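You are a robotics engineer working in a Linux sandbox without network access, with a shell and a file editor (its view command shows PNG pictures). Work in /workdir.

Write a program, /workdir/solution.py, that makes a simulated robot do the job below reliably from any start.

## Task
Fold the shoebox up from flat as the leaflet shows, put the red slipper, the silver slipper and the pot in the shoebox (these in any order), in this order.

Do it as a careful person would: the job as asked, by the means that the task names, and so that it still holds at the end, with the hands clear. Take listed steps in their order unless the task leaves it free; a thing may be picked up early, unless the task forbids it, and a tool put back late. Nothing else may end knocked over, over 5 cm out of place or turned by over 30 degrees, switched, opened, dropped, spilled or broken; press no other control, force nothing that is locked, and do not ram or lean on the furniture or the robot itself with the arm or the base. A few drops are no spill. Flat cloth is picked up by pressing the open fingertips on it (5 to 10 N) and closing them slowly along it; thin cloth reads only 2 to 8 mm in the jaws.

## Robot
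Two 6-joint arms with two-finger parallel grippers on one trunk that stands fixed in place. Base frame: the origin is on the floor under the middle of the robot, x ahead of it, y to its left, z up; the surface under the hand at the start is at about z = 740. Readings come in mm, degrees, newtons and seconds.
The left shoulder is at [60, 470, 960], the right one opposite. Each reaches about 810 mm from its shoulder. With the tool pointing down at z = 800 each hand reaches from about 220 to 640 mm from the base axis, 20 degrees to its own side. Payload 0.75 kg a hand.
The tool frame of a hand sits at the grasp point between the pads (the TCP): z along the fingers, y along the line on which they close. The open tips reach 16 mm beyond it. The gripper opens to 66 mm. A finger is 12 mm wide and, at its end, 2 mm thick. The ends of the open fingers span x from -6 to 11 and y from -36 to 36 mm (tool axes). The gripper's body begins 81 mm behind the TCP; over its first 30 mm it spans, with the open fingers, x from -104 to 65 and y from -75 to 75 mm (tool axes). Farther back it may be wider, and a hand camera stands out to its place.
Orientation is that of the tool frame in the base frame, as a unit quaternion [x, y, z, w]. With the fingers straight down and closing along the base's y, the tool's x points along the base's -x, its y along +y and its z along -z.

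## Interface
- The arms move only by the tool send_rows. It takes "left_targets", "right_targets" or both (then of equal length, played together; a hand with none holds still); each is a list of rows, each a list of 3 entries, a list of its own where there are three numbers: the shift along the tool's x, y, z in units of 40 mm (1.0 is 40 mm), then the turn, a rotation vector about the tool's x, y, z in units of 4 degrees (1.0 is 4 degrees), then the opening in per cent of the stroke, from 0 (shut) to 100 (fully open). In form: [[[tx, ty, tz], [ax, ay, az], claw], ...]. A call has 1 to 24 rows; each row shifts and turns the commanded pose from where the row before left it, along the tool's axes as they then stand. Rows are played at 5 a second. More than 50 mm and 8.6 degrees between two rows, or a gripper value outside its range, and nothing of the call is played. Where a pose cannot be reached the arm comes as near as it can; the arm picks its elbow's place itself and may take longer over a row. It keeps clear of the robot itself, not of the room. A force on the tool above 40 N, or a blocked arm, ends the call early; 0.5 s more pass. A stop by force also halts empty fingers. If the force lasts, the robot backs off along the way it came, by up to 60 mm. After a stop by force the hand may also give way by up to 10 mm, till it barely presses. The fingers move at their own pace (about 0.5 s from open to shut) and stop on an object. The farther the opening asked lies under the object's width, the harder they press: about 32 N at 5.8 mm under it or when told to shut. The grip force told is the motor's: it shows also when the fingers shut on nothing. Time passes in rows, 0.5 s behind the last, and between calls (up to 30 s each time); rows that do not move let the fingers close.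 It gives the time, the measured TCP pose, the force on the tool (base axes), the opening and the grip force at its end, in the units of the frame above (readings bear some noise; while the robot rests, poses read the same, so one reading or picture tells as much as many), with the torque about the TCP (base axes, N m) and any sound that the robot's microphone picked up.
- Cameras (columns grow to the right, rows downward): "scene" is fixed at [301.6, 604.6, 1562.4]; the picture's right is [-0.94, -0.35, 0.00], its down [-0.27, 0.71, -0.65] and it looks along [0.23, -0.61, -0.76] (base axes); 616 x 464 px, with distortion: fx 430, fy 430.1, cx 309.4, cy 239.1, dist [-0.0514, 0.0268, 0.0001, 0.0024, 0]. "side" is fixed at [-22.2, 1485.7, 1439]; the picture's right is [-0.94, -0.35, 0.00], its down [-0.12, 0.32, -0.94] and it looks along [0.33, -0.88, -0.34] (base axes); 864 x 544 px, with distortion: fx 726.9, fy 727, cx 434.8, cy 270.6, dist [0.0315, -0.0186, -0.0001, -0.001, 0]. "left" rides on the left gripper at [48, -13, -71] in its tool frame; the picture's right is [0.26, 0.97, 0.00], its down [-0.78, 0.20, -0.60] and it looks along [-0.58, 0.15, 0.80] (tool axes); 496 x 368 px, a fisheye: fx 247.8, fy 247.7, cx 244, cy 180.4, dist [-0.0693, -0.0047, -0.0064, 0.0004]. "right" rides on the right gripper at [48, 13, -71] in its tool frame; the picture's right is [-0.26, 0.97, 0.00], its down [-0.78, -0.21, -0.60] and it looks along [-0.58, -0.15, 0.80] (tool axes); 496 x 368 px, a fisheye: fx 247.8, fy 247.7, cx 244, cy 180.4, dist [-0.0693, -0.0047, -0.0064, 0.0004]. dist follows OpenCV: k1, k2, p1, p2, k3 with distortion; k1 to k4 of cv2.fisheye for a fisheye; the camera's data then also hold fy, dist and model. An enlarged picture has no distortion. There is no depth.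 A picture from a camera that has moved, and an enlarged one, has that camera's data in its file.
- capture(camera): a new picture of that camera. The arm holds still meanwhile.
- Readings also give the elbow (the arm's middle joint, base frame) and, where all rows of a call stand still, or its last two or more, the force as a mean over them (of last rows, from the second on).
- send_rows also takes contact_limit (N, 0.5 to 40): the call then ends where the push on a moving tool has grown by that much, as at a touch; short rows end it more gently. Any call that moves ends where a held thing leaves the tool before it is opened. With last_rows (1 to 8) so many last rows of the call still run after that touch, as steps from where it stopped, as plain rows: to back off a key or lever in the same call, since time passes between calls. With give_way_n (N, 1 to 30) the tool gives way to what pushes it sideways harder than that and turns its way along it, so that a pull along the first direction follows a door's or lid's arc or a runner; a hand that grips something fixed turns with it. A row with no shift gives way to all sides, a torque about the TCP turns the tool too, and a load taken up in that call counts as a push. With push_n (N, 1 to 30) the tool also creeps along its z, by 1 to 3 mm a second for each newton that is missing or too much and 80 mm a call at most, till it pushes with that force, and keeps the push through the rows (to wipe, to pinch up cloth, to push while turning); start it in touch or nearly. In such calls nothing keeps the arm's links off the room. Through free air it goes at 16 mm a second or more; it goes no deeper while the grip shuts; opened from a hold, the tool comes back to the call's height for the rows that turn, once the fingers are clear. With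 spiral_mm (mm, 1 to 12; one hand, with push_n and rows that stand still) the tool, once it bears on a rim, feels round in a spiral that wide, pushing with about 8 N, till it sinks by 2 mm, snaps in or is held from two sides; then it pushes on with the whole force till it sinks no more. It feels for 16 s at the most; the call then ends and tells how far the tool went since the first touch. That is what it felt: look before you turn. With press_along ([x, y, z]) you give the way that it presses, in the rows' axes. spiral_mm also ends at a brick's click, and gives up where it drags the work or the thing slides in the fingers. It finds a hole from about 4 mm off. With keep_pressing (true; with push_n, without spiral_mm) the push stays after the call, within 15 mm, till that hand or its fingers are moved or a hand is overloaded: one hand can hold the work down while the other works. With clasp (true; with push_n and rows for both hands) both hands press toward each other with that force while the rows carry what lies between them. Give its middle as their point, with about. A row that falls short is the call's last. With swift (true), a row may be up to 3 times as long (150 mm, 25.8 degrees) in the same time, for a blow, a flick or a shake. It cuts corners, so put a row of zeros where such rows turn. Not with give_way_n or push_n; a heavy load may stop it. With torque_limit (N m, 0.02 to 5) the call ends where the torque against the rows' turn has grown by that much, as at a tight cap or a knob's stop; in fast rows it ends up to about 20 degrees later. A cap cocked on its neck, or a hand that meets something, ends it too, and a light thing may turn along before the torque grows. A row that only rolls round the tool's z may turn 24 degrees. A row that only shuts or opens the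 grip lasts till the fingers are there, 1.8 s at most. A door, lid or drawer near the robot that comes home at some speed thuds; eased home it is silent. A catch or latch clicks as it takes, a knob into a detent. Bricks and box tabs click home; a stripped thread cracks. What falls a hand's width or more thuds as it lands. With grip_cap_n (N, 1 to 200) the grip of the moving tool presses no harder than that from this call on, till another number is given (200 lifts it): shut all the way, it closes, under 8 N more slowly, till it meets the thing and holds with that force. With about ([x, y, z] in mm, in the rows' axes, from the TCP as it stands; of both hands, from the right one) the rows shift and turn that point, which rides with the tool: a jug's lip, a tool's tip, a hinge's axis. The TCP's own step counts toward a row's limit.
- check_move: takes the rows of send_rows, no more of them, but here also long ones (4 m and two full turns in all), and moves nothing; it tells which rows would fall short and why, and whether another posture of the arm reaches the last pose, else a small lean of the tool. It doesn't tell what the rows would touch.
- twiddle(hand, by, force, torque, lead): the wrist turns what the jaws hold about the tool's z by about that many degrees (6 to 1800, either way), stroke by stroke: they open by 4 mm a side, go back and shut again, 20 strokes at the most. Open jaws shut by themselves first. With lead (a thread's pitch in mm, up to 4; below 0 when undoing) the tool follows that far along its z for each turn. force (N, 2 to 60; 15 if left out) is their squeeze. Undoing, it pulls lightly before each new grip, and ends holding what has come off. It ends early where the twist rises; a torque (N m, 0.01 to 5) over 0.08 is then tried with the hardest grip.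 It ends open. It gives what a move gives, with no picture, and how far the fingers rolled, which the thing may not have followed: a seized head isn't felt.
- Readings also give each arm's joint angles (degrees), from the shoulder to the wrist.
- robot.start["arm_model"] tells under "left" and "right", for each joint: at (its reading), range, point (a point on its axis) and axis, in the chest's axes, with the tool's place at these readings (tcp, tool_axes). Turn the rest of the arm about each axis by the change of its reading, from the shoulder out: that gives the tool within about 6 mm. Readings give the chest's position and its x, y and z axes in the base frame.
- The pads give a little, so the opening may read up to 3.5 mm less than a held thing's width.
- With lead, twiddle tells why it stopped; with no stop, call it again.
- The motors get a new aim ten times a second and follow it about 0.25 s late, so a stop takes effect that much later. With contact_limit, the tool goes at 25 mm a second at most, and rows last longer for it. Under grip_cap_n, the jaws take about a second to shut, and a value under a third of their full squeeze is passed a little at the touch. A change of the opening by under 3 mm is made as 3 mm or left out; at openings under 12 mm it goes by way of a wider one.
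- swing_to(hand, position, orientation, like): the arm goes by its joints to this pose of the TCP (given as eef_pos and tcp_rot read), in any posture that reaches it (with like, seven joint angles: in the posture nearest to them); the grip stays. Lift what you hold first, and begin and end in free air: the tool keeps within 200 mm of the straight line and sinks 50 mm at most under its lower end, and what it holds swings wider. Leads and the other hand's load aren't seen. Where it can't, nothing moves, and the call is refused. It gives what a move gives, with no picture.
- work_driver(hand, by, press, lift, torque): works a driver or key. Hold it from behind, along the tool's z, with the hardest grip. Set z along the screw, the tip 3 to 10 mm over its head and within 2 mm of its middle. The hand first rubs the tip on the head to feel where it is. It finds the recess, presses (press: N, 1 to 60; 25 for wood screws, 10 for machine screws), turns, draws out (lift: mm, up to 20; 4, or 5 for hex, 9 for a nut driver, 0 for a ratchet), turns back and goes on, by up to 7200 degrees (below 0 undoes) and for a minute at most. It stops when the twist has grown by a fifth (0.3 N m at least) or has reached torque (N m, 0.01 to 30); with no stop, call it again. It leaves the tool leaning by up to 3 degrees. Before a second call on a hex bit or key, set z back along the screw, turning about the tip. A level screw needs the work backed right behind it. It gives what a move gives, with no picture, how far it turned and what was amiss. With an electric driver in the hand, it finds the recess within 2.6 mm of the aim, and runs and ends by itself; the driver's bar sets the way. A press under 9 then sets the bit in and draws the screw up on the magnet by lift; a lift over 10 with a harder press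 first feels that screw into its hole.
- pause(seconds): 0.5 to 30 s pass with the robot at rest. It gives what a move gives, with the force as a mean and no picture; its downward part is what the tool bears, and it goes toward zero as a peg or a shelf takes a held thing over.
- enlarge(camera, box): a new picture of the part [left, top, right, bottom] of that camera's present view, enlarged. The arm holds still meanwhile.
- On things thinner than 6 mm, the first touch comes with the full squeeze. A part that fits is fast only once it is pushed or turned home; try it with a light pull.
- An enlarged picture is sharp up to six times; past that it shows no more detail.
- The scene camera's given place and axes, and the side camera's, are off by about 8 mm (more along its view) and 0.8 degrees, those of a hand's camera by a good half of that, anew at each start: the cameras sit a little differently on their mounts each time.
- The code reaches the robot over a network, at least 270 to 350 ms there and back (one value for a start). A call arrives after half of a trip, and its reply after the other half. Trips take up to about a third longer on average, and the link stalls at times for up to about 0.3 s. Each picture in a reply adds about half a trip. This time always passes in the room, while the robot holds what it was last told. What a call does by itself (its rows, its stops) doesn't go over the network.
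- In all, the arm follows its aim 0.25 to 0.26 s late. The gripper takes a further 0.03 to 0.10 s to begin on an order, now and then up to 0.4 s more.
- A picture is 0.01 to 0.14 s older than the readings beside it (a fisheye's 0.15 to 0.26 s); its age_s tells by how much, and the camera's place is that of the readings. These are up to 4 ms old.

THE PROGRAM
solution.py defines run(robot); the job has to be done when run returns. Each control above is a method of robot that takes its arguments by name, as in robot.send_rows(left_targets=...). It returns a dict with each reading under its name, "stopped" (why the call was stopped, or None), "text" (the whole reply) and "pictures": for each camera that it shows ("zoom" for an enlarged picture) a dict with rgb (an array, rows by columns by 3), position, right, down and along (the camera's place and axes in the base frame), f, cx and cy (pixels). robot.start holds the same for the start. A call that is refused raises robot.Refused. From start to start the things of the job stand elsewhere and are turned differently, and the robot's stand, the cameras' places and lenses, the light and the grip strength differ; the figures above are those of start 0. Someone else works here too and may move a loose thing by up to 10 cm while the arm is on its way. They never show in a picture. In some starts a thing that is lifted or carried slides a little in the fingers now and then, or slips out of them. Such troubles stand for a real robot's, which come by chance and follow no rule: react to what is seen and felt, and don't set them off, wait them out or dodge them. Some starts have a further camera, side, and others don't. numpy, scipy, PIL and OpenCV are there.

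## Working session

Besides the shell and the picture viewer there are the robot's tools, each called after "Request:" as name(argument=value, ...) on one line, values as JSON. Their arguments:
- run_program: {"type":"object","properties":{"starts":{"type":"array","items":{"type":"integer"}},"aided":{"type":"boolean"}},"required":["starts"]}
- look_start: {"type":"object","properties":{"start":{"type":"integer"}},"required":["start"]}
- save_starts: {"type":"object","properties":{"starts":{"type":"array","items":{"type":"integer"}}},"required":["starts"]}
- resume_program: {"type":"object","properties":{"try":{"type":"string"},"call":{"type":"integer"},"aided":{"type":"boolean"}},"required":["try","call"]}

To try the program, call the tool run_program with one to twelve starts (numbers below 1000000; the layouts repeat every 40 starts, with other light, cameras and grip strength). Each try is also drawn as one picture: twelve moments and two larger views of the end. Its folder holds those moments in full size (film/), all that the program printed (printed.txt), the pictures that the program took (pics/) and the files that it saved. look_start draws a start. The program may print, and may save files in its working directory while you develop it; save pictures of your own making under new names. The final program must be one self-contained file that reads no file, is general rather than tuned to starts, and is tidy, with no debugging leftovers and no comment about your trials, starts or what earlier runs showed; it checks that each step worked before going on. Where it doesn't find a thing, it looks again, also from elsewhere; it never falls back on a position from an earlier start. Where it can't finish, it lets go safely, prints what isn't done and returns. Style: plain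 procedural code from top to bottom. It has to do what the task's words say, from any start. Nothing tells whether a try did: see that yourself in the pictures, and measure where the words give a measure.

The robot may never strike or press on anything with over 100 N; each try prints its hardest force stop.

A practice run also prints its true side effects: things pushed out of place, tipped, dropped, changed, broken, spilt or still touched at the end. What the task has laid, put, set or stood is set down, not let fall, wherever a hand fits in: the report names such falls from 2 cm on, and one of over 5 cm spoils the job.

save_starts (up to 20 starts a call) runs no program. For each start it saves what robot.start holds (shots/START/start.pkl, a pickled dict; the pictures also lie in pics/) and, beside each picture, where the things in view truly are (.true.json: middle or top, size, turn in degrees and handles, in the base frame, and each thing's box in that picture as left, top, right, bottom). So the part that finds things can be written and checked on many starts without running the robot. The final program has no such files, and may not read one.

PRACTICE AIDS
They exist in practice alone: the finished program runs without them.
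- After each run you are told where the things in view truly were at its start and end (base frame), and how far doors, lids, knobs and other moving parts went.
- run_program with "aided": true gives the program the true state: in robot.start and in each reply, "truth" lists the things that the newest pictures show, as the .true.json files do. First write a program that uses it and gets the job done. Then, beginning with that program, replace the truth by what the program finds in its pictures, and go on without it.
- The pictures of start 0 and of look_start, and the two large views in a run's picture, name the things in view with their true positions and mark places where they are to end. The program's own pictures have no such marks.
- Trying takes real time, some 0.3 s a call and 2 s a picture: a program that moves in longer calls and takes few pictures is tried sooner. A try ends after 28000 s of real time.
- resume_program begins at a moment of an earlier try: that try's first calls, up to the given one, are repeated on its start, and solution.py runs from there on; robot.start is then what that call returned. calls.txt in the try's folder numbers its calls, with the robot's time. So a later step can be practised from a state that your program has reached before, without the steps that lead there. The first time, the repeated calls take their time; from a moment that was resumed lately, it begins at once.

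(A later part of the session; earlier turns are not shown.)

Request:
run_program(starts=[0,2,8,10,12,13,17,24,29,33,37,39], aided=true)

```text
start 0: the program ran to its end; ended at 66 s after 43 calls; force stops 0; side effects: none; picture: runs/033_start0/film.png
truly, at the start (base frame, mm): shoebox middle [466.0, -9.0, 741.0], turned -101.0 degrees; red slipper middle [489.0, 322.0, 758.0], turned 126.0 degrees; shoebox inside top [470.0, -10.0, 742.0], turned -101.0 degrees; silver slipper middle [478.0, -307.0, 758.0], turned -26.0 degrees; pot middle [631.0, -295.0, 759.0], turned -79.0 degrees; shoebox left front ear middle [392.0, 146.0, 741.0], turned to 0.0 degrees (shut 90.0, open 0.0); shoebox right front ear middle [338.0, -124.0, 741.0], turned to 0.0 degrees (shut 90.0, open 0.0); shoebox front wall middle [363.0, 11.0, 741.0], turned to 0.0 degrees (shut 90.0, open 0.0); shoebox left outer wall middle [492.0, 123.0, 741.0], turned to 0.0 degrees (shut 90.0, open 0.0); shoebox right wall top middle [434.0, -172.0, 741.0], turned to 0.0 degrees (shut 90.0, open 0.0); shoebox left wall top middle [498.0, 153.0, 741.0], turned to 0.0 degrees (shut 90.0, open 0.0); shoebox right inner wall middle [428.0, -201.0, 741.0], turned to 0.0 degrees (shut 90.0, open 0.0); shoebox right outer wall middle [440.0, -141.0, 741.0], turned to 0.0 degrees (shut 90.0, open 0.0); shoebox left inner wall middle [504.0, 183.0, 741.0], turned to 0.0 degrees (shut 90.0, open 0.0); shoebox right back ear middle [540.0, -165.0, 741.0], turned to 0.0 degrees (shut 90.0, open 0.0); shoebox left back ear middle [594.0, 106.0, 741.0], turned to 0.0 degrees (shut 90.0, open 0.0)
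truly, at the end (base frame, mm): shoebox middle [466.0, -9.0, 741.0], turned -101.0 degrees; red slipper middle [489.0, 322.0, 758.0], turned 126.0 degrees; shoebox inside top [470.0, -10.0, 742.0], turned -101.0 degrees; silver slipper middle [478.0, -307.0, 758.0], turned -26.0 degrees; pot middle [631.0, -295.0, 759.0], turned -79.0 degrees; shoebox right inner wall middle [428.0, -201.0, 741.0], turned to 0.0 degrees (shut 90.0, open 0.0); shoebox right wall top middle [434.0, -172.0, 741.0], turned to 0.0 degrees (shut 90.0, open 0.0); shoebox left front ear middle [392.0, 146.0, 741.0], turned to 0.0 degrees (shut 90.0, open 0.0); shoebox right front ear middle [338.0, -124.0, 741.0], turned to 0.0 degrees (shut 90.0, open 0.0); shoebox right outer wall middle [440.0, -141.0, 741.0], turned to 0.0 degrees (shut 90.0, open 0.0); shoebox left inner wall middle [504.0, 183.0, 741.0], turned to 0.0 degrees (shut 90.0, open 0.0); shoebox left wall top middle [498.0, 153.0, 741.0], turned to 0.0 degrees (shut 90.0, open 0.0); shoebox right back ear middle [540.0, -165.0, 741.0], turned to 0.0 degrees (shut 90.0, open 0.0); shoebox left outer wall middle [492.0, 123.0, 741.0], turned to 0.0 degrees (shut 90.0, open 0.0); shoebox front wall middle [363.0, 11.0, 741.0], turned to 0.0 degrees (shut 90.0, open 0.0); shoebox left back ear middle [594.0, 106.0, 741.0], turned to 0.0 degrees (shut 90.0, open 0.0)
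truly, parts that move: shoebox left front ear turns from 90 (shut) to 0 (open) degrees: 0 at the start, 0 to 0 on the way, 0 at the end; shoebox right front ear turns from 90 (shut) to 0 (open) degrees: 0 at the start, 0 to 0 on the way, 0 at the end; shoebox front wall turns from 90 (shut) to 0 (open) degrees: 0 at the start, 0 to 0 on the way, 0 at the end; shoebox left outer wall turns from 90 (shut) to 0 (open) degrees: 0 at the start, 0 to 0 on the way, 0 at the end; shoebox right wall top turns from 90 (shut) to 0 (open) degrees: 0 at the start, 0 to 0 on the way, 0 at the end; shoebox left wall top turns from 90 (shut) to 0 (open) degrees: 0 at the start, 0 to 0 on the way, 0 at the end; shoebox right inner wall turns from 90 (shut) to 0 (open) degrees: 0 at the start, 0 to 0 on the way, 0 at the end; shoebox right outer wall turns from 90 (shut) to 0 (open) degrees: 0 at the start, 0 to 0 on the way, 0 at the end

start 2: the program ran to its end; ended at 70 s after 43 calls; force stops 0; side effects: none; picture: runs/033_start2/film.png
truly, at the start (base frame, mm): shoebox middle [344.0, 32.0, 741.0], turned -78.0 degrees; red slipper middle [330.0, 326.0, 758.0], turned -38.0 degrees; shoebox inside top [348.0, 33.0, 742.0], turned -78.0 degrees; silver slipper middle [346.0, -309.0, 758.0], turned 130.0 degrees; pot middle [460.0, -290.0, 759.0], turned -90.0 degrees; shoebox right front ear middle [272.0, -124.0, 741.0], turned to 0.0 degrees (shut 90.0, open 0.0); shoebox right wall top middle [379.0, -129.0, 741.0], turned to 0.0 degrees (shut 90.0, open 0.0); shoebox right outer wall middle [372.0, -99.0, 741.0], turned to 0.0 degrees (shut 90.0, open 0.0); shoebox right inner wall middle [385.0, -159.0, 741.0], turned to 0.0 degrees (shut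 90.0, open 0.0); shoebox right back ear middle [474.0, -81.0, 741.0], turned to 0.0 degrees (shut 90.0, open 0.0); shoebox front wall middle [242.0, 10.0, 741.0], turned to 0.0 degrees (shut 90.0, open 0.0); shoebox left front ear middle [214.0, 145.0, 741.0], turned to 0.0 degrees (shut 90.0, open 0.0); shoebox left outer wall middle [316.0, 164.0, 741.0], turned to 0.0 degrees (shut 90.0, open 0.0); shoebox back wall middle [446.0, 54.0, 741.0], turned to 0.0 degrees (shut 90.0, open 0.0); shoebox left wall top middle [309.0, 194.0, 741.0], turned to 0.0 degrees (shut 90.0, open 0.0); shoebox left inner wall middle [303.0, 224.0, 741.0], turned to 0.0 degrees (shut 90.0, open 0.0)
truly, at the end (base frame, mm): shoebox middle [344.0, 32.0, 741.0], turned -78.0 degrees; red slipper middle [330.0, 326.0, 758.0], turned -38.0 degrees; shoebox inside top [348.0, 33.0, 742.0], turned -78.0 degrees; silver slipper middle [346.0, -309.0, 758.0], turned 130.0 degrees; pot middle [460.0, -290.0, 759.0], turned -90.0 degrees; shoebox left inner wall middle [303.0, 224.0, 741.0], turned to 0.0 degrees (shut 90.0, open 0.0); shoebox left wall top middle [309.0, 194.0, 741.0], turned to 0.0 degrees (shut 90.0, open 0.0); shoebox left back ear middle [416.0, 189.0, 741.0], turned to 0.0 degrees (shut 90.0, open 0.0); shoebox left outer wall middle [316.0, 164.0, 741.0], turned to 0.0 degrees (shut 90.0, open 0.0); shoebox right inner wall middle [385.0, -159.0, 741.0], turned to 0.0 degrees (shut 90.0, open 0.0); shoebox right wall top middle [379.0, -129.0, 741.0], turned to 0.0 degrees (shut 90.0, open 0.0); shoebox right front ear middle [272.0, -124.0, 741.0], turned to 0.0 degrees (shut 90.0, open 0.0); shoebox left front ear middle [214.0, 145.0, 741.0], turned to 0.0 degrees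 (shut 90.0, open 0.0); shoebox right outer wall middle [372.0, -99.0, 741.0], turned to 0.0 degrees (shut 90.0, open 0.0); shoebox right back ear middle [474.0, -81.0, 741.0], turned to 0.0 degrees (shut 90.0, open 0.0); shoebox back wall middle [446.0, 54.0, 741.0], turned to 0.0 degrees (shut 90.0, open 0.0)
truly, parts that move: shoebox right front ear turns from 90 (shut) to 0 (open) degrees: 0 at the start, 0 to 0 on the way, 0 at the end; shoebox right wall top turns from 90 (shut) to 0 (open) degrees: 0 at the start, 0 to 0 on the way, 0 at the end; shoebox right outer wall turns from 90 (shut) to 0 (open) degrees: 0 at the start, 0 to 0 on the way, 0 at the end; shoebox right inner wall turns from 90 (shut) to 0 (open) degrees: 0 at the start, 0 to 0 on the way, 0 at the end; shoebox right back ear turns from 90 (shut) to 0 (open) degrees: 0 at the start, 0 to 0 on the way, 0 at the end; shoebox front wall turns from 90 (shut) to 0 (open) degrees: 0 at the start, 0 to 0 on the way, 0 at the end; shoebox left front ear turns from 90 (shut) to 0 (open) degrees: 0 at the start, 0 to 0 on the way, 0 at the end; shoebox left outer wall turns from 90 (shut) to 0 (open) degrees: 0 at the start, 0 to 0 on the way, 0 at the end

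start 8: the program ran to its end; ended at 70 s after 43 calls; force stops 0; side effects: none; picture: runs/033_start8/film.png
truly, at the start (base frame, mm): shoebox middle [434.0, -37.0, 741.0], turned -63.0 degrees; red slipper middle [361.0, 325.0, 758.0], turned 12.0 degrees; shoebox inside top [438.0, -35.0, 742.0], turned -63.0 degrees; silver slipper middle [445.0, -330.0, 758.0], turned -157.0 degrees; pot middle [583.0, -286.0, 759.0], turned -98.0 degrees; shoebox left wall top middle [360.0, 111.0, 741.0], turned to 0.0 degrees (shut 90.0, open 0.0); shoebox left inner wall middle [346.0, 138.0, 741.0], turned to 0.0 degrees (shut 90.0, open 0.0); shoebox left outer wall middle [374.0, 83.0, 741.0], turned to 0.0 degrees (shut 90.0, open 0.0); shoebox left front ear middle [280.0, 40.0, 741.0], turned to 0.0 degrees (shut 90.0, open 0.0); shoebox left back ear middle [464.0, 132.0, 741.0], turned to 0.0 degrees (shut 90.0, open 0.0); shoebox right front ear middle [404.0, -206.0, 741.0], turned to 0.0 degrees (shut 90.0, open 0.0); shoebox front wall middle [341.0, -84.0, 741.0], turned to 0.0 degrees (shut 90.0, open 0.0); shoebox right wall top middle [509.0, -185.0, 741.0], turned to 0.0 degrees (shut 90.0, open 0.0); shoebox right outer wall middle [495.0, -157.0, 741.0], turned to 0.0 degrees (shut 90.0, open 0.0); shoebox right inner wall middle [522.0, -212.0, 741.0], turned to 0.0 degrees (shut 90.0, open 0.0); shoebox back wall middle [528.0, 10.0, 741.0], turned to 0.0 degrees (shut 90.0, open 0.0)
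truly, at the end (base frame, mm): shoebox middle [434.0, -37.0, 741.0], turned -63.0 degrees; red slipper middle [361.0, 325.0, 758.0], turned 12.0 degrees; shoebox inside top [438.0, -35.0, 742.0], turned -63.0 degrees; silver slipper middle [445.0, -330.0, 758.0], turned -157.0 degrees; pot middle [583.0, -286.0, 759.0], turned -98.0 degrees; shoebox right front ear middle [404.0, -206.0, 741.0], turned to 0.0 degrees (shut 90.0, open 0.0); shoebox left inner wall middle [346.0, 138.0, 741.0], turned to 0.0 degrees (shut 90.0, open 0.0); shoebox right inner wall middle [522.0, -212.0, 741.0], turned to 0.0 degrees (shut 90.0, open 0.0); shoebox right wall top middle [509.0, -185.0, 741.0], turned to 0.0 degrees (shut 90.0, open 0.0); shoebox left wall top middle [360.0, 111.0, 741.0], turned to 0.0 degrees (shut 90.0, open 0.0); shoebox right outer wall middle [495.0, -157.0, 741.0], turned to 0.0 degrees (shut 90.0, open 0.0); shoebox left back ear middle [464.0, 132.0, 741.0], turned to 0.0 degrees (shut 90.0, open 0.0); shoebox front wall middle [341.0, -84.0, 741.0], turned to 0.0 degrees (shut 90.0, open 0.0); shoebox left outer wall middle [374.0, 83.0, 741.0], turned to 0.0 degrees (shut 90.0, open 0.0); shoebox left front ear middle [280.0, 40.0, 741.0], turned to 0.0 degrees (shut 90.0, open 0.0); shoebox right back ear middle [588.0, -114.0, 741.0], turned to 0.0 degrees (shut 90.0, open 0.0)
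truly, parts that move: shoebox left wall top turns from 90 (shut) to 0 (open) degrees: 0 at the start, 0 to 0 on the way, 0 at the end; shoebox left inner wall turns from 90 (shut) to 0 (open) degrees: 0 at the start, 0 to 0 on the way, 0 at the end; shoebox left outer wall turns from 90 (shut) to 0 (open) degrees: 0 at the start, 0 to 0 on the way, 0 at the end; shoebox left front ear turns from 90 (shut) to 0 (open) degrees: 0 at the start, 0 to 0 on the way, 0 at the end; shoebox left back ear turns from 90 (shut) to 0 (open) degrees: 0 at the start, 0 to 0 on the way, 0 at the end; shoebox right front ear turns from 90 (shut) to 0 (open) degrees: 0 at the start, 0 to 0 on the way, 0 at the end; shoebox front wall turns from 90 (shut) to 0 (open) degrees: 0 at the start, 0 to 0 on the way, 0 at the end; shoebox right wall top turns from 90 (shut) to 0 (open) degrees: 0 at the start, 0 to 0 on the way, 0 at the end

start 10: the program ran to its end; ended at 69 s after 43 calls; force stops 0; side effects: none; picture: runs/033_start10/film.png
truly, at the start (base frame, mm): shoebox middle [407.0, -117.0, 741.0], turned -82.0 degrees; red slipper middle [358.0, 235.0, 758.0], turned -75.0 degrees; shoebox inside top [411.0, -116.0, 742.0], turned -82.0 degrees; silver slipper middle [382.0, -381.0, 758.0], turned -74.0 degrees; pot middle [510.0, -390.0, 759.0], turned -90.0 degrees; shoebox left front ear middle [287.0, 6.0, 741.0], turned to 0.0 degrees (shut 90.0, open 0.0); shoebox left outer wall middle [390.0, 16.0, 741.0], turned to 0.0 degrees (shut 90.0, open 0.0); shoebox left wall top middle [386.0, 47.0, 741.0], turned to 0.0 degrees (shut 90.0, open 0.0); shoebox left inner wall middle [381.0, 77.0, 741.0], turned to 0.0 degrees (shut 90.0,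 open 0.0); shoebox front wall middle [304.0, -131.0, 741.0], turned to 0.0 degrees (shut 90.0, open 0.0); shoebox right inner wall middle [433.0, -311.0, 741.0], turned to 0.0 degrees (shut 90.0, open 0.0); shoebox right wall top middle [429.0, -281.0, 741.0], turned to 0.0 degrees (shut 90.0, open 0.0); shoebox right outer wall middle [425.0, -250.0, 741.0], turned to 0.0 degrees (shut 90.0, open 0.0); shoebox right front ear middle [324.0, -267.0, 741.0], turned to 0.0 degrees (shut 90.0, open 0.0); shoebox left back ear middle [491.0, 33.0, 741.0], turned to 0.0 degrees (shut 90.0, open 0.0); shoebox right back ear middle [528.0, -240.0, 741.0], turned to 0.0 degrees (shut 90.0, open 0.0)
truly, at the end (base frame, mm): shoebox middle [407.0, -117.0, 741.0], turned -82.0 degrees; red slipper middle [358.0, 235.0, 758.0], turned -75.0 degrees; shoebox inside top [411.0, -116.0, 742.0], turned -82.0 degrees; silver slipper middle [382.0, -381.0, 758.0], turned -74.0 degrees; pot middle [510.0, -390.0, 759.0], turned -90.0 degrees; shoebox right front ear middle [324.0, -267.0, 741.0], turned to 0.0 degrees (shut 90.0, open 0.0); shoebox right inner wall middle [433.0, -311.0, 741.0], turned to 0.0 degrees (shut 90.0, open 0.0); shoebox right wall top middle [429.0, -281.0, 741.0], turned to 0.0 degrees (shut 90.0, open 0.0); shoebox right outer wall middle [425.0, -250.0, 741.0], turned to 0.0 degrees (shut 90.0, open 0.0); shoebox right back ear middle [528.0, -240.0, 741.0], turned to 0.0 degrees (shut 90.0, open 0.0); shoebox front wall middle [304.0, -131.0, 741.0], turned to 0.0 degrees (shut 90.0, open 0.0); shoebox left inner wall middle [381.0, 77.0, 741.0], turned to 0.0 degrees (shut 90.0, open 0.0); shoebox back wall middle [511.0, -103.0, 741.0], turned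 to 0.0 degrees (shut 90.0, open 0.0); shoebox left wall top middle [386.0, 47.0, 741.0], turned to 0.0 degrees (shut 90.0, open 0.0); shoebox left outer wall middle [390.0, 16.0, 741.0], turned to 0.0 degrees (shut 90.0, open 0.0); shoebox left front ear middle [287.0, 6.0, 741.0], turned to 0.0 degrees (shut 90.0, open 0.0)
truly, parts that move: shoebox left front ear turns from 90 (shut) to 0 (open) degrees: 0 at the start, 0 to 0 on the way, 0 at the end; shoebox left outer wall turns from 90 (shut) to 0 (open) degrees: 0 at the start, 0 to 0 on the way, 0 at the end; shoebox left wall top turns from 90 (shut) to 0 (open) degrees: 0 at the start, 0 to 0 on the way, 0 at the end; shoebox left inner wall turns from 90 (shut) to 0 (open) degrees: 0 at the start, 0 to 0 on the way, 0 at the end; shoebox front wall turns from 90 (shut) to 0 (open) degrees: 0 at the start, 0 to 0 on the way, 0 at the end; shoebox right inner wall turns from 90 (shut) to 0 (open) degrees: 0 at the start, 0 to 0 on the way, 0 at the end; shoebox right wall top turns from 90 (shut) to 0 (open) degrees: 0 at the start, 0 to 0 on the way, 0 at the end; shoebox right outer wall turns from 90 (shut) to 0 (open) degrees: 0 at the start, 0 to 0 on the way, 0 at the end

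start 12: the program ran to its end; ended at 66 s after 43 calls; force stops 0; side effects: none; picture: runs/033_start12/film.png
truly, at the start (base frame, mm): shoebox middle [380.0, -85.0, 741.0], turned -60.0 degrees; red slipper middle [428.0, 271.0, 758.0], turned -75.0 degrees; shoebox inside top [383.0, -83.0, 742.0], turned -60.0 degrees; silver slipper middle [335.0, -339.0, 758.0], turned -92.0 degrees; pot middle [506.0, -345.0, 759.0], turned -84.0 degrees; shoebox left outer wall middle [313.0, 32.0, 741.0], turned to 0.0 degrees (shut 90.0, open 0.0); shoebox left wall top middle [297.0, 58.0, 741.0], turned to 0.0 degrees (shut 90.0, open 0.0); shoebox left back ear middle [400.0, 86.0, 741.0], turned to 0.0 degrees (shut 90.0, open 0.0); shoebox left inner wall middle [282.0, 85.0, 741.0], turned to 0.0 degrees (shut 90.0, open 0.0); shoebox left front ear middle [222.0, -17.0, 741.0], turned to 0.0 degrees (shut 90.0, open 0.0); shoebox back wall middle [470.0, -33.0, 741.0], turned to 0.0 degrees (shut 90.0, open 0.0); shoebox right front ear middle [359.0, -256.0, 741.0], turned to 0.0 degrees (shut 90.0, open 0.0); shoebox right inner wall middle [477.0, -255.0, 741.0], turned to 0.0 degrees (shut 90.0, open 0.0); shoebox front wall middle [289.0, -137.0, 741.0], turned to 0.0 degrees (shut 90.0, open 0.0); shoebox right wall top middle [462.0, -228.0, 741.0], turned to 0.0 degrees (shut 90.0, open 0.0); shoebox right outer wall middle [446.0, -202.0, 741.0], turned to 0.0 degrees (shut 90.0, open 0.0)
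truly, at the end (base frame, mm): shoebox middle [380.0, -85.0, 741.0], turned -60.0 degrees; red slipper middle [428.0, 271.0, 758.0], turned -75.0 degrees; shoebox inside top [383.0, -83.0, 742.0], turned -60.0 degrees; silver slipper middle [335.0, -339.0, 758.0], turned -92.0 degrees; pot middle [506.0, -345.0, 759.0], turned -84.0 degrees; shoebox right front ear middle [359.0, -256.0, 741.0], turned to 0.0 degrees (shut 90.0, open 0.0); shoebox right inner wall middle [477.0, -255.0, 741.0], turned to 0.0 degrees (shut 90.0, open 0.0); shoebox right wall top middle [462.0, -228.0, 741.0], turned to 0.0 degrees (shut 90.0, open 0.0); shoebox right outer wall middle [446.0, -202.0, 741.0], turned to 0.0 degrees (shut 90.0, open 0.0); shoebox front wall middle [289.0, -137.0, 741.0], turned to 0.0 degrees (shut 90.0, open 0.0); shoebox left inner wall middle [282.0, 85.0, 741.0], turned to 0.0 degrees (shut 90.0, open 0.0); shoebox left back ear middle [400.0, 86.0, 741.0], turned to 0.0 degrees (shut 90.0, open 0.0); shoebox right back ear middle [537.0, -153.0, 741.0], turned to 0.0 degrees (shut 90.0, open 0.0); shoebox left wall top middle [297.0, 58.0, 741.0], turned to 0.0 degrees (shut 90.0, open 0.0); shoebox left outer wall middle [313.0, 32.0, 741.0], turned to 0.0 degrees (shut 90.0, open 0.0); shoebox back wall middle [470.0, -33.0, 741.0], turned to 0.0 degrees (shut 90.0, open 0.0)
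truly, parts that move: shoebox left outer wall turns from 90 (shut) to 0 (open) degrees: 0 at the start, 0 to 0 on the way, 0 at the end; shoebox left wall top turns from 90 (shut) to 0 (open) degrees: 0 at the start, 0 to 0 on the way, 0 at the end; shoebox left back ear turns from 90 (shut) to 0 (open) degrees: 0 at the start, 0 to 0 on the way, 0 at the end; shoebox left inner wall turns from 90 (shut) to 0 (open) degrees: 0 at the start, 0 to 0 on the way, 0 at the end; shoebox left front ear turns from 90 (shut) to 0 (open) degrees: 0 at the start, 0 to 0 on the way, 0 at the end; shoebox back wall turns from 90 (shut) to 0 (open) degrees: 0 at the start, 0 to 0 on the way, 0 at the end; shoebox right front ear turns from 90 (shut) to 0 (open) degrees: 0 at the start, 0 to 0 on the way, 0 at the end; shoebox right inner wall turns from 90 (shut) to 0 (open) degrees: 0 at the start, 0 to 0 on the way, 0 at the end

start 13: the program ran to its end; ended at 68 s after 43 calls; force stops 0; side effects: none; picture: runs/033_start13/film.png
truly, at the start (base frame, mm): shoebox middle [333.0, -46.0, 741.0], turned -56.0 degrees; red slipper middle [356.0, 263.0, 758.0], turned 53.0 degrees; shoebox inside top [336.0, -44.0, 742.0], turned -56.0 degrees; silver slipper middle [329.0, -360.0, 758.0], turned 19.0 degrees; pot middle [484.0, -341.0, 759.0], turned -74.0 degrees; shoebox back wall middle [420.0, 12.0, 741.0], turned to 0.0 degrees (shut 90.0, open 0.0); shoebox left back ear middle [341.0, 126.0, 741.0], turned to 0.0 degrees (shut 90.0, open 0.0); shoebox left outer wall middle [258.0, 65.0, 741.0], turned to 0.0 degrees (shut 90.0, open 0.0); shoebox left wall top middle [240.0, 91.0, 741.0], turned to 0.0 degrees (shut 90.0, open 0.0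); shoebox left inner wall middle [223.0, 116.0, 741.0], turned to 0.0 degrees (shut 90.0, open 0.0); shoebox front wall middle [246.0, -105.0, 741.0], turned to 0.0 degrees (shut 90.0, open 0.0); shoebox left front ear middle [170.0, 10.0, 741.0], turned to 0.0 degrees (shut 90.0, open 0.0); shoebox right back ear middle [496.0, -103.0, 741.0], turned to 0.0 degrees (shut 90.0, open 0.0); shoebox right inner wall middle [443.0, -208.0, 741.0], turned to 0.0 degrees (shut 90.0, open 0.0); shoebox right front ear middle [325.0, -218.0, 741.0], turned to 0.0 degrees (shut 90.0, open 0.0); shoebox right outer wall middle [408.0, -158.0, 741.0], turned to 0.0 degrees (shut 90.0, open 0.0)
truly, at the end (base frame, mm): shoebox middle [333.0, -46.0, 741.0], turned -56.0 degrees; red slipper middle [356.0, 263.0, 758.0], turned 53.0 degrees; shoebox inside top [336.0, -44.0, 742.0], turned -56.0 degrees; silver slipper middle [329.0, -360.0, 758.0], turned 19.0 degrees; pot middle [484.0, -341.0, 759.0], turned -74.0 degrees; shoebox right front ear middle [325.0, -218.0, 741.0], turned to 0.0 degrees (shut 90.0, open 0.0); shoebox right inner wall middle [443.0, -208.0, 741.0], turned to 0.0 degrees (shut 90.0, open 0.0); shoebox right wall top middle [426.0, -183.0, 741.0], turned to 0.0 degrees (shut 90.0, open 0.0); shoebox right outer wall middle [408.0, -158.0, 741.0], turned to 0.0 degrees (shut 90.0, open 0.0); shoebox left back ear middle [341.0, 126.0, 741.0], turned to 0.0 degrees (shut 90.0, open 0.0); shoebox left inner wall middle [223.0, 116.0, 741.0], turned to 0.0 degrees (shut 90.0, open 0.0); shoebox front wall middle [246.0, -105.0, 741.0], turned to 0.0 degrees (shut 90.0, open 0.0); shoebox left wall top middle [240.0, 91.0, 741.0], turned to 0.0 degrees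 (shut 90.0, open 0.0); shoebox left outer wall middle [258.0, 65.0, 741.0], turned to 0.0 degrees (shut 90.0, open 0.0); shoebox right back ear middle [496.0, -103.0, 741.0], turned to 0.0 degrees (shut 90.0, open 0.0); shoebox back wall middle [420.0, 12.0, 741.0], turned to 0.0 degrees (shut 90.0, open 0.0)
truly, parts that move: shoebox back wall turns from 90 (shut) to 0 (open) degrees: 0 at the start, 0 to 0 on the way, 0 at the end; shoebox left back ear turns from 90 (shut) to 0 (open) degrees: 0 at the start, 0 to 0 on the way, 0 at the end; shoebox left outer wall turns from 90 (shut) to 0 (open) degrees: 0 at the start, 0 to 0 on the way, 0 at the end; shoebox left wall top turns from 90 (shut) to 0 (open) degrees: 0 at the start, 0 to 0 on the way, 0 at the end; shoebox left inner wall turns from 90 (shut) to 0 (open) degrees: 0 at the start, 0 to 0 on the way, 0 at the end; shoebox front wall turns from 90 (shut) to 0 (open) degrees: 0 at the start, 0 to 0 on the way, 0 at the end; shoebox left front ear turns from 90 (shut) to 0 (open) degrees: 0 at the start, 0 to 0 on the way, 0 at the end; shoebox right back ear turns from 90 (shut) to 0 (open) degrees: 0 at the start, 0 to 0 on the way, 0 at the end

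start 17: the program ran to its end; ended at 67 s after 43 calls; force stops 0; side effects: none; picture: runs/033_start17/film.png
truly, at the start (base frame, mm): shoebox middle [280.0, 46.0, 741.0], turned 85.0 degrees; red slipper middle [348.0, 356.0, 758.0], turned -121.0 degrees; shoebox inside top [276.0, 47.0, 742.0], turned 85.0 degrees; silver slipper middle [296.0, -268.0, 758.0], turned -5.0 degrees; pot middle [426.0, -241.0, 759.0], turned -64.0 degrees; shoebox left front ear middle [371.0, -100.0, 741.0], turned to 0.0 degrees (shut 90.0, open 0.0); shoebox left wall top middle [266.0, -118.0, 741.0], turned to 0.0 degrees (shut 90.0, open 0.0); shoebox left outer wall middle [269.0, -88.0, 741.0], turned to 0.0 degrees (shut 90.0, open 0.0); shoebox left inner wall middle [263.0, -149.0, 741.0], turned to 0.0 degrees (shut 90.0, open 0.0); shoebox front wall middle [385.0, 37.0, 741.0], turned to 0.0 degrees (shut 90.0, open 0.0); shoebox left back ear middle [166.0, -82.0, 741.0], turned to 0.0 degrees (shut 90.0, open 0.0); shoebox right outer wall middle [292.0, 180.0, 741.0], turned to 0.0 degrees (shut 90.0, open 0.0); shoebox right front ear middle [395.0, 174.0, 741.0], turned to 0.0 degrees (shut 90.0, open 0.0); shoebox right wall top middle [295.0, 211.0, 741.0], turned to 0.0 degrees (shut 90.0, open 0.0); shoebox right inner wall middle [298.0, 241.0, 741.0], turned to 0.0 degrees (shut 90.0, open 0.0); shoebox right back ear middle [190.0, 193.0, 741.0], turned to 0.0 degrees (shut 90.0, open 0.0)
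truly, at the end (base frame, mm): shoebox middle [280.0, 46.0, 741.0], turned 85.0 degrees; red slipper middle [348.0, 356.0, 758.0], turned -121.0 degrees; shoebox inside top [276.0, 47.0, 742.0], turned 85.0 degrees; silver slipper middle [296.0, -268.0, 758.0], turned -5.0 degrees; pot middle [426.0, -241.0, 759.0], turned -64.0 degrees; shoebox right inner wall middle [298.0, 241.0, 741.0], turned to 0.0 degrees (shut 90.0, open 0.0); shoebox right wall top middle [295.0, 211.0, 741.0], turned to 0.0 degrees (shut 90.0, open 0.0); shoebox right outer wall middle [292.0, 180.0, 741.0], turned to 0.0 degrees (shut 90.0, open 0.0); shoebox right front ear middle [395.0, 174.0, 741.0], turned to 0.0 degrees (shut 90.0, open 0.0); shoebox right back ear middle [190.0, 193.0, 741.0], turned to 0.0 degrees (shut 90.0, open 0.0); shoebox left inner wall middle [263.0, -149.0, 741.0], turned to 0.0 degrees (shut 90.0, open 0.0); shoebox left wall top middle [266.0, -118.0, 741.0], turned to 0.0 degrees (shut 90.0, open 0.0); shoebox left front ear middle [371.0, -100.0, 741.0], turned to 0.0 degrees (shut 90.0, open 0.0); shoebox left outer wall middle [269.0, -88.0, 741.0], turned to 0.0 degrees (shut 90.0, open 0.0); shoebox left back ear middle [166.0, -82.0, 741.0], turned to 0.0 degrees (shut 90.0, open 0.0); shoebox front wall middle [385.0, 37.0, 741.0], turned to 0.0 degrees (shut 90.0, open 0.0)
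truly, parts that move: shoebox left front ear turns from 90 (shut) to 0 (open) degrees: 0 at the start, 0 to 0 on the way, 0 at the end; shoebox left wall top turns from 90 (shut) to 0 (open) degrees: 0 at the start, 0 to 0 on the way, 0 at the end; shoebox left outer wall turns from 90 (shut) to 0 (open) degrees: 0 at the start, 0 to 0 on the way, 0 at the end; shoebox left inner wall turns from 90 (shut) to 0 (open) degrees: 0 at the start, 0 to 0 on the way, 0 at the end; shoebox front wall turns from 90 (shut) to 0 (open) degrees: 0 at the start, 0 to 0 on the way, 0 at the end; shoebox left back ear turns from 90 (shut) to 0 (open) degrees: 0 at the start, 0 to 0 on the way, 0 at the end; shoebox right outer wall turns from 90 (shut) to 0 (open) degrees: 0 at the start, 0 to 0 on the way, 0 at the end; shoebox right front ear turns from 90 (shut) to 0 (open) degrees: 0 at the start, 0 to 0 on the way, 0 at the end

start 24: the program ran to its end; ended at 68 s after 43 calls; force stops 0; side effects: none; picture: runs/033_start24/film.png
truly, at the start (base frame, mm): shoebox middle [475.0, -89.0, 741.0], turned -89.0 degrees; red slipper middle [352.0, 223.0, 758.0], turned 113.0 degrees; shoebox inside top [479.0, -89.0, 742.0], turned -89.0 degrees; silver slipper middle [405.0, -381.0, 758.0], turned 101.0 degrees; pot middle [562.0, -386.0, 759.0], turned -104.0 degrees; shoebox left front ear middle [369.0, 46.0, 741.0], turned to 0.0 degrees (shut 90.0, open 0.0); shoebox front wall middle [371.0, -92.0, 741.0], turned to 0.0 degrees (shut 90.0, open 0.0); shoebox left outer wall middle [472.0, 45.0, 741.0], turned to 0.0 degrees (shut 90.0, open 0.0); shoebox left wall top middle [472.0, 76.0, 741.0], turned to 0.0 degrees (shut 90.0, open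 0.0); shoebox left inner wall middle [471.0, 106.0, 741.0], turned to 0.0 degrees (shut 90.0, open 0.0); shoebox right inner wall middle [479.0, -285.0, 741.0], turned to 0.0 degrees (shut 90.0, open 0.0); shoebox right front ear middle [375.0, -229.0, 741.0], turned to 0.0 degrees (shut 90.0, open 0.0); shoebox right wall top middle [478.0, -255.0, 741.0], turned to 0.0 degrees (shut 90.0, open 0.0); shoebox right outer wall middle [478.0, -224.0, 741.0], turned to 0.0 degrees (shut 90.0, open 0.0); shoebox right back ear middle [581.0, -225.0, 741.0], turned to 0.0 degrees (shut 90.0, open 0.0); shoebox left back ear middle [575.0, 50.0, 741.0], turned to 0.0 degrees (shut 90.0, open 0.0)
truly, at the end (base frame, mm): shoebox middle [475.0, -89.0, 741.0], turned -89.0 degrees; red slipper middle [352.0, 223.0, 758.0], turned 113.0 degrees; shoebox inside top [479.0, -89.0, 742.0], turned -89.0 degrees; silver slipper middle [405.0, -381.0, 758.0], turned 101.0 degrees; pot middle [562.0, -386.0, 759.0], turned -104.0 degrees; shoebox right front ear middle [375.0, -229.0, 741.0], turned to 0.0 degrees (shut 90.0, open 0.0); shoebox right inner wall middle [479.0, -285.0, 741.0], turned to 0.0 degrees (shut 90.0, open 0.0); shoebox right wall top middle [478.0, -255.0, 741.0], turned to 0.0 degrees (shut 90.0, open 0.0); shoebox right outer wall middle [478.0, -224.0, 741.0], turned to 0.0 degrees (shut 90.0, open 0.0); shoebox front wall middle [371.0, -92.0, 741.0], turned to 0.0 degrees (shut 90.0, open 0.0); shoebox right back ear middle [581.0, -225.0, 741.0], turned to 0.0 degrees (shut 90.0, open 0.0); shoebox left inner wall middle [471.0, 106.0, 741.0], turned to 0.0 degrees (shut 90.0, open 0.0); shoebox left wall top middle [472.0, 76.0, 741.0], turned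 to 0.0 degrees (shut 90.0, open 0.0); shoebox left front ear middle [369.0, 46.0, 741.0], turned to 0.0 degrees (shut 90.0, open 0.0); shoebox left outer wall middle [472.0, 45.0, 741.0], turned to 0.0 degrees (shut 90.0, open 0.0)
truly, parts that move: shoebox left front ear turns from 90 (shut) to 0 (open) degrees: 0 at the start, 0 to 0 on the way, 0 at the end; shoebox front wall turns from 90 (shut) to 0 (open) degrees: 0 at the start, 0 to 0 on the way, 0 at the end; shoebox left outer wall turns from 90 (shut) to 0 (open) degrees: 0 at the start, 0 to 0 on the way, 0 at the end; shoebox left wall top turns from 90 (shut) to 0 (open) degrees: 0 at the start, 0 to 0 on the way, 0 at the end; shoebox left inner wall turns from 90 (shut) to 0 (open) degrees: 0 at the start, 0 to 0 on the way, 0 at the end; shoebox right inner wall turns from 90 (shut) to 0 (open) degrees: 0 at the start, 0 to 0 on the way, 0 at the end; shoebox right front ear turns from 90 (shut) to 0 (open) degrees: 0 at the start, 0 to 0 on the way, 0 at the end; shoebox right wall top turns from 90 (shut) to 0 (open) degrees: 0 at the start, 0 to 0 on the way, 0 at the end

start 29: the program crashed; ended at 193 s after 125 calls; force stops 0; side effects: none; picture: runs/033_start29/film.png
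truly, at the start (base frame, mm): shoebox middle [258.0, -19.0, 741.0], turned -100.0 degrees; red slipper middle [307.0, 342.0, 758.0], turned 55.0 degrees; shoebox inside top [262.0, -20.0, 742.0], turned -100.0 degrees; silver slipper middle [307.0, -304.0, 758.0], turned 175.0 degrees; pot middle [400.0, -286.0, 759.0], turned -106.0 degrees; shoebox right back ear middle [336.0, -172.0, 741.0], turned to 0.0 degrees (shut 90.0, open 0.0); shoebox right wall top middle [230.0, -182.0, 741.0], turned to 0.0 degrees (shut 90.0, open 0.0); shoebox right inner wall middle [224.0, -212.0, 741.0], turned to 0.0 degrees (shut 90.0, open 0.0); shoebox right outer wall middle [235.0, -151.0, 741.0], turned to 0.0 degrees (shut 90.0, open 0.0); shoebox left back ear middle [383.0, 99.0, 741.0], turned to 0.0 degrees (shut 90.0, open 0.0); shoebox back wall middle [361.0, -37.0, 741.0], turned to 0.0 degrees (shut 90.0, open 0.0); shoebox left outer wall middle [281.0, 114.0, 741.0], turned to 0.0 degrees (shut 90.0, open 0.0); shoebox left wall top middle [287.0, 144.0, 741.0], turned to 0.0 degrees (shut 90.0, open 0.0); shoebox left inner wall middle [292.0, 174.0, 741.0], turned to 0.0 degrees (shut 90.0, open 0.0); shoebox left front ear middle [180.0, 135.0, 741.0], turned to 0.0 degrees (shut 90.0, open 0.0); shoebox leaflet middle [623.0, 15.0, 873.0], turned -81.0 degrees
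truly, at the end (base frame, mm): shoebox middle [258.0, -19.0, 741.0], turned -100.0 degrees; red slipper middle [307.0, 342.0, 758.0], turned 55.0 degrees; shoebox inside top [262.0, -20.0, 742.0], turned -100.0 degrees; silver slipper middle [307.0, -304.0, 758.0], turned 175.0 degrees; pot middle [400.0, -286.0, 759.0], turned -106.0 degrees; shoebox right inner wall middle [224.0, -212.0, 741.0], turned to 0.0 degrees (shut 90.0, open 0.0); shoebox right back ear middle [336.0, -172.0, 741.0], turned to 0.0 degrees (shut 90.0, open 0.0); shoebox left inner wall middle [292.0, 174.0, 741.0], turned to 0.0 degrees (shut 90.0, open 0.0); shoebox right wall top middle [230.0, -182.0, 741.0], turned to 0.0 degrees (shut 90.0, open 0.0); shoebox left wall top middle [287.0, 144.0, 741.0], turned to 0.0 degrees (shut 90.0, open 0.0); shoebox right outer wall middle [235.0, -151.0, 741.0], turned to 0.0 degrees (shut 90.0, open 0.0); shoebox left outer wall middle [281.0, 114.0, 741.0], turned to 0.0 degrees (shut 90.0, open 0.0); shoebox left front ear middle [180.0, 135.0, 741.0], turned to 0.0 degrees (shut 90.0, open 0.0); shoebox left back ear middle [383.0, 99.0, 741.0], turned to 0.0 degrees (shut 90.0, open 0.0); shoebox right front ear middle [133.0, -137.0, 741.0], turned to 0.0 degrees (shut 90.0, open 0.0); shoebox back wall middle [361.0, -37.0, 741.0], turned to 0.0 degrees (shut 90.0, open 0.0)
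truly, parts that move: shoebox right back ear turns from 90 (shut) to 0 (open) degrees: 0 at the start, 0 to 0 on the way, 0 at the end; shoebox right wall top turns from 90 (shut) to 0 (open) degrees: 0 at the start, 0 to 0 on the way, 0 at the end; shoebox right inner wall turns from 90 (shut) to 0 (open) degrees: 0 at the start, 0 to 0 on the way, 0 at the end; shoebox right outer wall turns from 90 (shut) to 0 (open) degrees: 0 at the start, 0 to 0 on the way, 0 at the end; shoebox left back ear turns from 90 (shut) to 0 (open) degrees: 0 at the start, 0 to 0 on the way, 0 at the end; shoebox back wall turns from 90 (shut) to 0 (open) degrees: 0 at the start, 0 to 0 on the way, 0 at the end; shoebox left outer wall turns from 90 (shut) to 0 (open) degrees: 0 at the start, 0 to 0 on the way, 0 at the end; shoebox left wall top turns from 90 (shut) to 0 (open) degrees: 0 at the start, 0 to 0 on the way, 0 at the end
Traceback (most recent call last):
  File "solution.py", line 10, in run
    m.begin(spy); views=m.calibrate(); pickle.dump(views,open('views.pkl','wb'))
                        ~~~~~~~~~~~^^
  File "/workdir/dev/wrap.py", line 59, in f
    open(f'state_{spy.n:04d}.pkl','wb').write(snap(m.S)); log(f'> {name}{a} @{spy.n} {spy.state()}'); r=g(*a,**k)
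                                                                                                        ~^^^^^^^^
  File "/workdir/runs/033_start29/sol_used.py", line 656, in calibrate
    raise Stuck('the hands cannot be calibrated on the flat shoebox')
sol.Stuck: the hands cannot be calibrated on the flat shoebox

start 33: the program ran to its end; ended at 69 s after 43 calls; force stops 0; side effects: none; picture: runs/033_start33/film.png
truly, at the start (base frame, mm): shoebox middle [410.0, -52.0, 741.0], turned -84.0 degrees; red slipper middle [387.0, 236.0, 758.0], turned -94.0 degrees; shoebox inside top [414.0, -52.0, 742.0], turned -84.0 degrees; silver slipper middle [392.0, -346.0, 758.0], turned -74.0 degrees; pot middle [575.0, -335.0, 759.0], turned -74.0 degrees; shoebox left outer wall middle [396.0, 82.0, 741.0], turned to 0.0 degrees (shut 90.0, open 0.0); shoebox right inner wall middle [429.0, -247.0, 741.0], turned to 0.0 degrees (shut 90.0, open 0.0); shoebox left wall top middle [393.0, 112.0, 741.0], turned to 0.0 degrees (shut 90.0, open 0.0); shoebox left front ear middle [293.0, 74.0, 741.0], turned to 0.0 degrees (shut 90.0, open 0.0); shoebox left inner wall middle [390.0, 142.0, 741.0], turned to 0.0 degrees (shut 90.0, open 0.0); shoebox right wall top middle [426.0, -217.0, 741.0], turned to 0.0 degrees (shut 90.0, open 0.0); shoebox right front ear middle [321.0, -200.0, 741.0], turned to 0.0 degrees (shut 90.0, open 0.0); shoebox right outer wall middle [423.0, -186.0, 741.0], turned to 0.0 degrees (shut 90.0, open 0.0); shoebox left back ear middle [498.0, 95.0, 741.0], turned to 0.0 degrees (shut 90.0, open 0.0); shoebox front wall middle [306.0, -63.0, 741.0], turned to 0.0 degrees (shut 90.0, open 0.0); shoebox right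 back ear middle [526.0, -179.0, 741.0], turned to 0.0 degrees (shut 90.0, open 0.0)
truly, at the end (base frame, mm): shoebox middle [410.0, -52.0, 741.0], turned -84.0 degrees; red slipper middle [387.0, 236.0, 758.0], turned -94.0 degrees; shoebox inside top [414.0, -52.0, 742.0], turned -84.0 degrees; silver slipper middle [392.0, -346.0, 758.0], turned -74.0 degrees; pot middle [575.0, -335.0, 759.0], turned -74.0 degrees; shoebox right inner wall middle [429.0, -247.0, 741.0], turned to 0.0 degrees (shut 90.0, open 0.0); shoebox right front ear middle [321.0, -200.0, 741.0], turned to 0.0 degrees (shut 90.0, open 0.0); shoebox right wall top middle [426.0, -217.0, 741.0], turned to 0.0 degrees (shut 90.0, open 0.0); shoebox right outer wall middle [423.0, -186.0, 741.0], turned to 0.0 degrees (shut 90.0, open 0.0); shoebox left inner wall middle [390.0, 142.0, 741.0], turned to 0.0 degrees (shut 90.0, open 0.0); shoebox left wall top middle [393.0, 112.0, 741.0], turned to 0.0 degrees (shut 90.0, open 0.0); shoebox right back ear middle [526.0, -179.0, 741.0], turned to 0.0 degrees (shut 90.0, open 0.0); shoebox left outer wall middle [396.0, 82.0, 741.0], turned to 0.0 degrees (shut 90.0, open 0.0); shoebox left front ear middle [293.0, 74.0, 741.0], turned to 0.0 degrees (shut 90.0, open 0.0); shoebox front wall middle [306.0, -63.0, 741.0], turned to 0.0 degrees (shut 90.0, open 0.0); shoebox left back ear middle [498.0, 95.0, 741.0], turned to 0.0 degrees (shut 90.0, open 0.0)
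truly, parts that move: shoebox left outer wall turns from 90 (shut) to 0 (open) degrees: 0 at the start, 0 to 0 on the way, 0 at the end; shoebox right inner wall turns from 90 (shut) to 0 (open) degrees: 0 at the start, 0 to 0 on the way, 0 at the end; shoebox left wall top turns from 90 (shut) to 0 (open) degrees: 0 at the start, 0 to 0 on the way, 0 at the end; shoebox left front ear turns from 90 (shut) to 0 (open) degrees: 0 at the start, 0 to 0 on the way, 0 at the end; shoebox left inner wall turns from 90 (shut) to 0 (open) degrees: 0 at the start, 0 to 0 on the way, 0 at the end; shoebox right wall top turns from 90 (shut) to 0 (open) degrees: 0 at the start, 0 to 0 on the way, 0 at the end; shoebox right front ear turns from 90 (shut) to 0 (open) degrees: 0 at the start, 0 to 0 on the way, 0 at the end; shoebox right outer wall turns from 90 (shut) to 0 (open) degrees: 0 at the start, 0 to 0 on the way, 0 at the end

start 37: the program ran to its end; ended at 72 s after 43 calls; force stops 0; side effects: none; picture: runs/033_start37/film.png
truly, at the start (base frame, mm): shoebox middle [434.0, -14.0, 741.0], turned -110.0 degrees; red slipper middle [322.0, 267.0, 758.0], turned 84.0 degrees; shoebox inside top [438.0, -16.0, 742.0], turned -110.0 degrees; silver slipper middle [362.0, -368.0, 758.0], turned 43.0 degrees; pot middle [527.0, -337.0, 759.0], turned -80.0 degrees; shoebox front wall middle [336.0, 21.0, 741.0], turned to 0.0 degrees (shut 90.0, open 0.0); shoebox left front ear middle [384.0, 150.0, 741.0], turned to 0.0 degrees (shut 90.0, open 0.0); shoebox right inner wall middle [368.0, -198.0, 741.0], turned to 0.0 degrees (shut 90.0, open 0.0); shoebox right back ear middle [485.0, -179.0, 741.0], turned to 0.0 degrees (shut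 90.0, open 0.0); shoebox right wall top middle [378.0, -170.0, 741.0], turned to 0.0 degrees (shut 90.0, open 0.0); shoebox left outer wall middle [480.0, 112.0, 741.0], turned to 0.0 degrees (shut 90.0, open 0.0); shoebox right outer wall middle [389.0, -141.0, 741.0], turned to 0.0 degrees (shut 90.0, open 0.0); shoebox left wall top middle [490.0, 141.0, 741.0], turned to 0.0 degrees (shut 90.0, open 0.0); shoebox left inner wall middle [500.0, 170.0, 741.0], turned to 0.0 degrees (shut 90.0, open 0.0); shoebox right front ear middle [291.0, -109.0, 741.0], turned to 0.0 degrees (shut 90.0, open 0.0); shoebox back wall middle [533.0, -49.0, 741.0], turned to 0.0 degrees (shut 90.0, open 0.0)
truly, at the end (base frame, mm): shoebox middle [434.0, -14.0, 741.0], turned -110.0 degrees; red slipper middle [322.0, 267.0, 758.0], turned 84.0 degrees; shoebox inside top [438.0, -16.0, 742.0], turned -110.0 degrees; silver slipper middle [362.0, -368.0, 758.0], turned 43.0 degrees; pot middle [527.0, -337.0, 759.0], turned -80.0 degrees; shoebox right inner wall middle [368.0, -198.0, 741.0], turned to 0.0 degrees (shut 90.0, open 0.0); shoebox right wall top middle [378.0, -170.0, 741.0], turned to 0.0 degrees (shut 90.0, open 0.0); shoebox left front ear middle [384.0, 150.0, 741.0], turned to 0.0 degrees (shut 90.0, open 0.0); shoebox right outer wall middle [389.0, -141.0, 741.0], turned to 0.0 degrees (shut 90.0, open 0.0); shoebox right back ear middle [485.0, -179.0, 741.0], turned to 0.0 degrees (shut 90.0, open 0.0); shoebox left inner wall middle [500.0, 170.0, 741.0], turned to 0.0 degrees (shut 90.0, open 0.0); shoebox right front ear middle [291.0, -109.0, 741.0], turned to 0.0 degrees (shut 90.0, open 0.0); shoebox left wall top middle [490.0, 141.0, 741.0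], turned to 0.0 degrees (shut 90.0, open 0.0); shoebox left outer wall middle [480.0, 112.0, 741.0], turned to 0.0 degrees (shut 90.0, open 0.0); shoebox front wall middle [336.0, 21.0, 741.0], turned to 0.0 degrees (shut 90.0, open 0.0)
truly, parts that move: shoebox front wall turns from 90 (shut) to 0 (open) degrees: 0 at the start, 0 to 0 on the way, 0 at the end; shoebox left front ear turns from 90 (shut) to 0 (open) degrees: 0 at the start, 0 to 0 on the way, 0 at the end; shoebox right inner wall turns from 90 (shut) to 0 (open) degrees: 0 at the start, 0 to 0 on the way, 0 at the end; shoebox right back ear turns from 90 (shut) to 0 (open) degrees: 0 at the start, 0 to 0 on the way, 0 at the end; shoebox right wall top turns from 90 (shut) to 0 (open) degrees: 0 at the start, 0 to 0 on the way, 0 at the end; shoebox left outer wall turns from 90 (shut) to 0 (open) degrees: 0 at the start, 0 to 0 on the way, 0 at the end; shoebox right outer wall turns from 90 (shut) to 0 (open) degrees: 0 at the start, 0 to 0 on the way, 0 at the end; shoebox left wall top turns from 90 (shut) to 0 (open) degrees: 0 at the start, 0 to 0 on the way, 0 at the end

start 39: the program ran to its end; ended at 70 s after 43 calls; force stops 0; side effects: none; picture: runs/033_start39/film.png
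truly, at the start (base frame, mm): shoebox middle [411.0, -17.0, 741.0], turned -91.0 degrees; red slipper middle [403.0, 336.0, 758.0], turned -56.0 degrees; shoebox inside top [415.0, -17.0, 742.0], turned -91.0 degrees; silver slipper middle [327.0, -298.0, 758.0], turned 14.0 degrees; pot middle [534.0, -286.0, 759.0], turned -86.0 degrees; shoebox left front ear middle [311.0, 123.0, 741.0], turned to 0.0 degrees (shut 90.0, open 0.0); shoebox right front ear middle [305.0, -152.0, 741.0], turned to 0.0 degrees (shut 90.0, open 0.0); shoebox right outer wall middle [408.0, -152.0, 741.0], turned to 0.0 degrees (shut 90.0, open 0.0); shoebox right wall top middle [407.0, -182.0, 741.0], turned to 0.0 degrees (shut 90.0, open 0.0); shoebox front wall middle [307.0, -15.0, 741.0], turned to 0.0 degrees (shut 90.0, open 0.0); shoebox right inner wall middle [407.0, -213.0, 741.0], turned to 0.0 degrees (shut 90.0, open 0.0); shoebox left outer wall middle [414.0, 117.0, 741.0], turned to 0.0 degrees (shut 90.0, open 0.0); shoebox left wall top middle [415.0, 148.0, 741.0], turned to 0.0 degrees (shut 90.0, open 0.0); shoebox left inner wall middle [416.0, 178.0, 741.0], turned to 0.0 degrees (shut 90.0, open 0.0); shoebox right back ear middle [511.0, -157.0, 741.0], turned to 0.0 degrees (shut 90.0, open 0.0); shoebox left back ear middle [517.0, 118.0, 741.0], turned to 0.0 degrees (shut 90.0, open 0.0)
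truly, at the end (base frame, mm): shoebox middle [411.0, -17.0, 741.0], turned -91.0 degrees; red slipper middle [403.0, 336.0, 758.0], turned -56.0 degrees; shoebox inside top [415.0, -17.0, 742.0], turned -91.0 degrees; silver slipper middle [327.0, -298.0, 758.0], turned 14.0 degrees; pot middle [534.0, -286.0, 759.0], turned -86.0 degrees; shoebox right inner wall middle [407.0, -213.0, 741.0], turned to 0.0 degrees (shut 90.0, open 0.0); shoebox right wall top middle [407.0, -182.0, 741.0], turned to 0.0 degrees (shut 90.0, open 0.0); shoebox left inner wall middle [416.0, 178.0, 741.0], turned to 0.0 degrees (shut 90.0, open 0.0); shoebox right front ear middle [305.0, -152.0, 741.0], turned to 0.0 degrees (shut 90.0, open 0.0); shoebox right outer wall middle [408.0, -152.0, 741.0], turned to 0.0 degrees (shut 90.0, open 0.0); shoebox left wall top middle [415.0, 148.0, 741.0], turned to 0.0 degrees (shut 90.0, open 0.0); shoebox left front ear middle [311.0, 123.0, 741.0], turned to 0.0 degrees (shut 90.0, open 0.0); shoebox left outer wall middle [414.0, 117.0, 741.0], turned to 0.0 degrees (shut 90.0, open 0.0); shoebox right back ear middle [511.0, -157.0, 741.0], turned to 0.0 degrees (shut 90.0, open 0.0); shoebox left back ear middle [517.0, 118.0, 741.0], turned to 0.0 degrees (shut 90.0, open 0.0); shoebox front wall middle [307.0, -15.0, 741.0], turned to 0.0 degrees (shut 90.0, open 0.0)
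truly, parts that move: shoebox left front ear turns from 90 (shut) to 0 (open) degrees: 0 at the start, 0 to 0 on the way, 0 at the end; shoebox right front ear turns from 90 (shut) to 0 (open) degrees: 0 at the start, 0 to 0 on the way, 0 at the end; shoebox right outer wall turns from 90 (shut) to 0 (open) degrees: 0 at the start, 0 to 0 on the way, 0 at the end; shoebox right wall top turns from 90 (shut) to 0 (open) degrees: 0 at the start, 0 to 0 on the way, 0 at the end; shoebox front wall turns from 90 (shut) to 0 (open) degrees: 0 at the start, 0 to 0 on the way, 0 at the end; shoebox right inner wall turns from 90 (shut) to 0 (open) degrees: 0 at the start, 0 to 0 on the way, 0 at the end; shoebox left outer wall turns from 90 (shut) to 0 (open) degrees: 0 at the start, 0 to 0 on the way, 0 at the end; shoebox left wall top turns from 90 (shut) to 0 (open) degrees: 0 at the start, 0 to 0 on the way, 0 at the end
```

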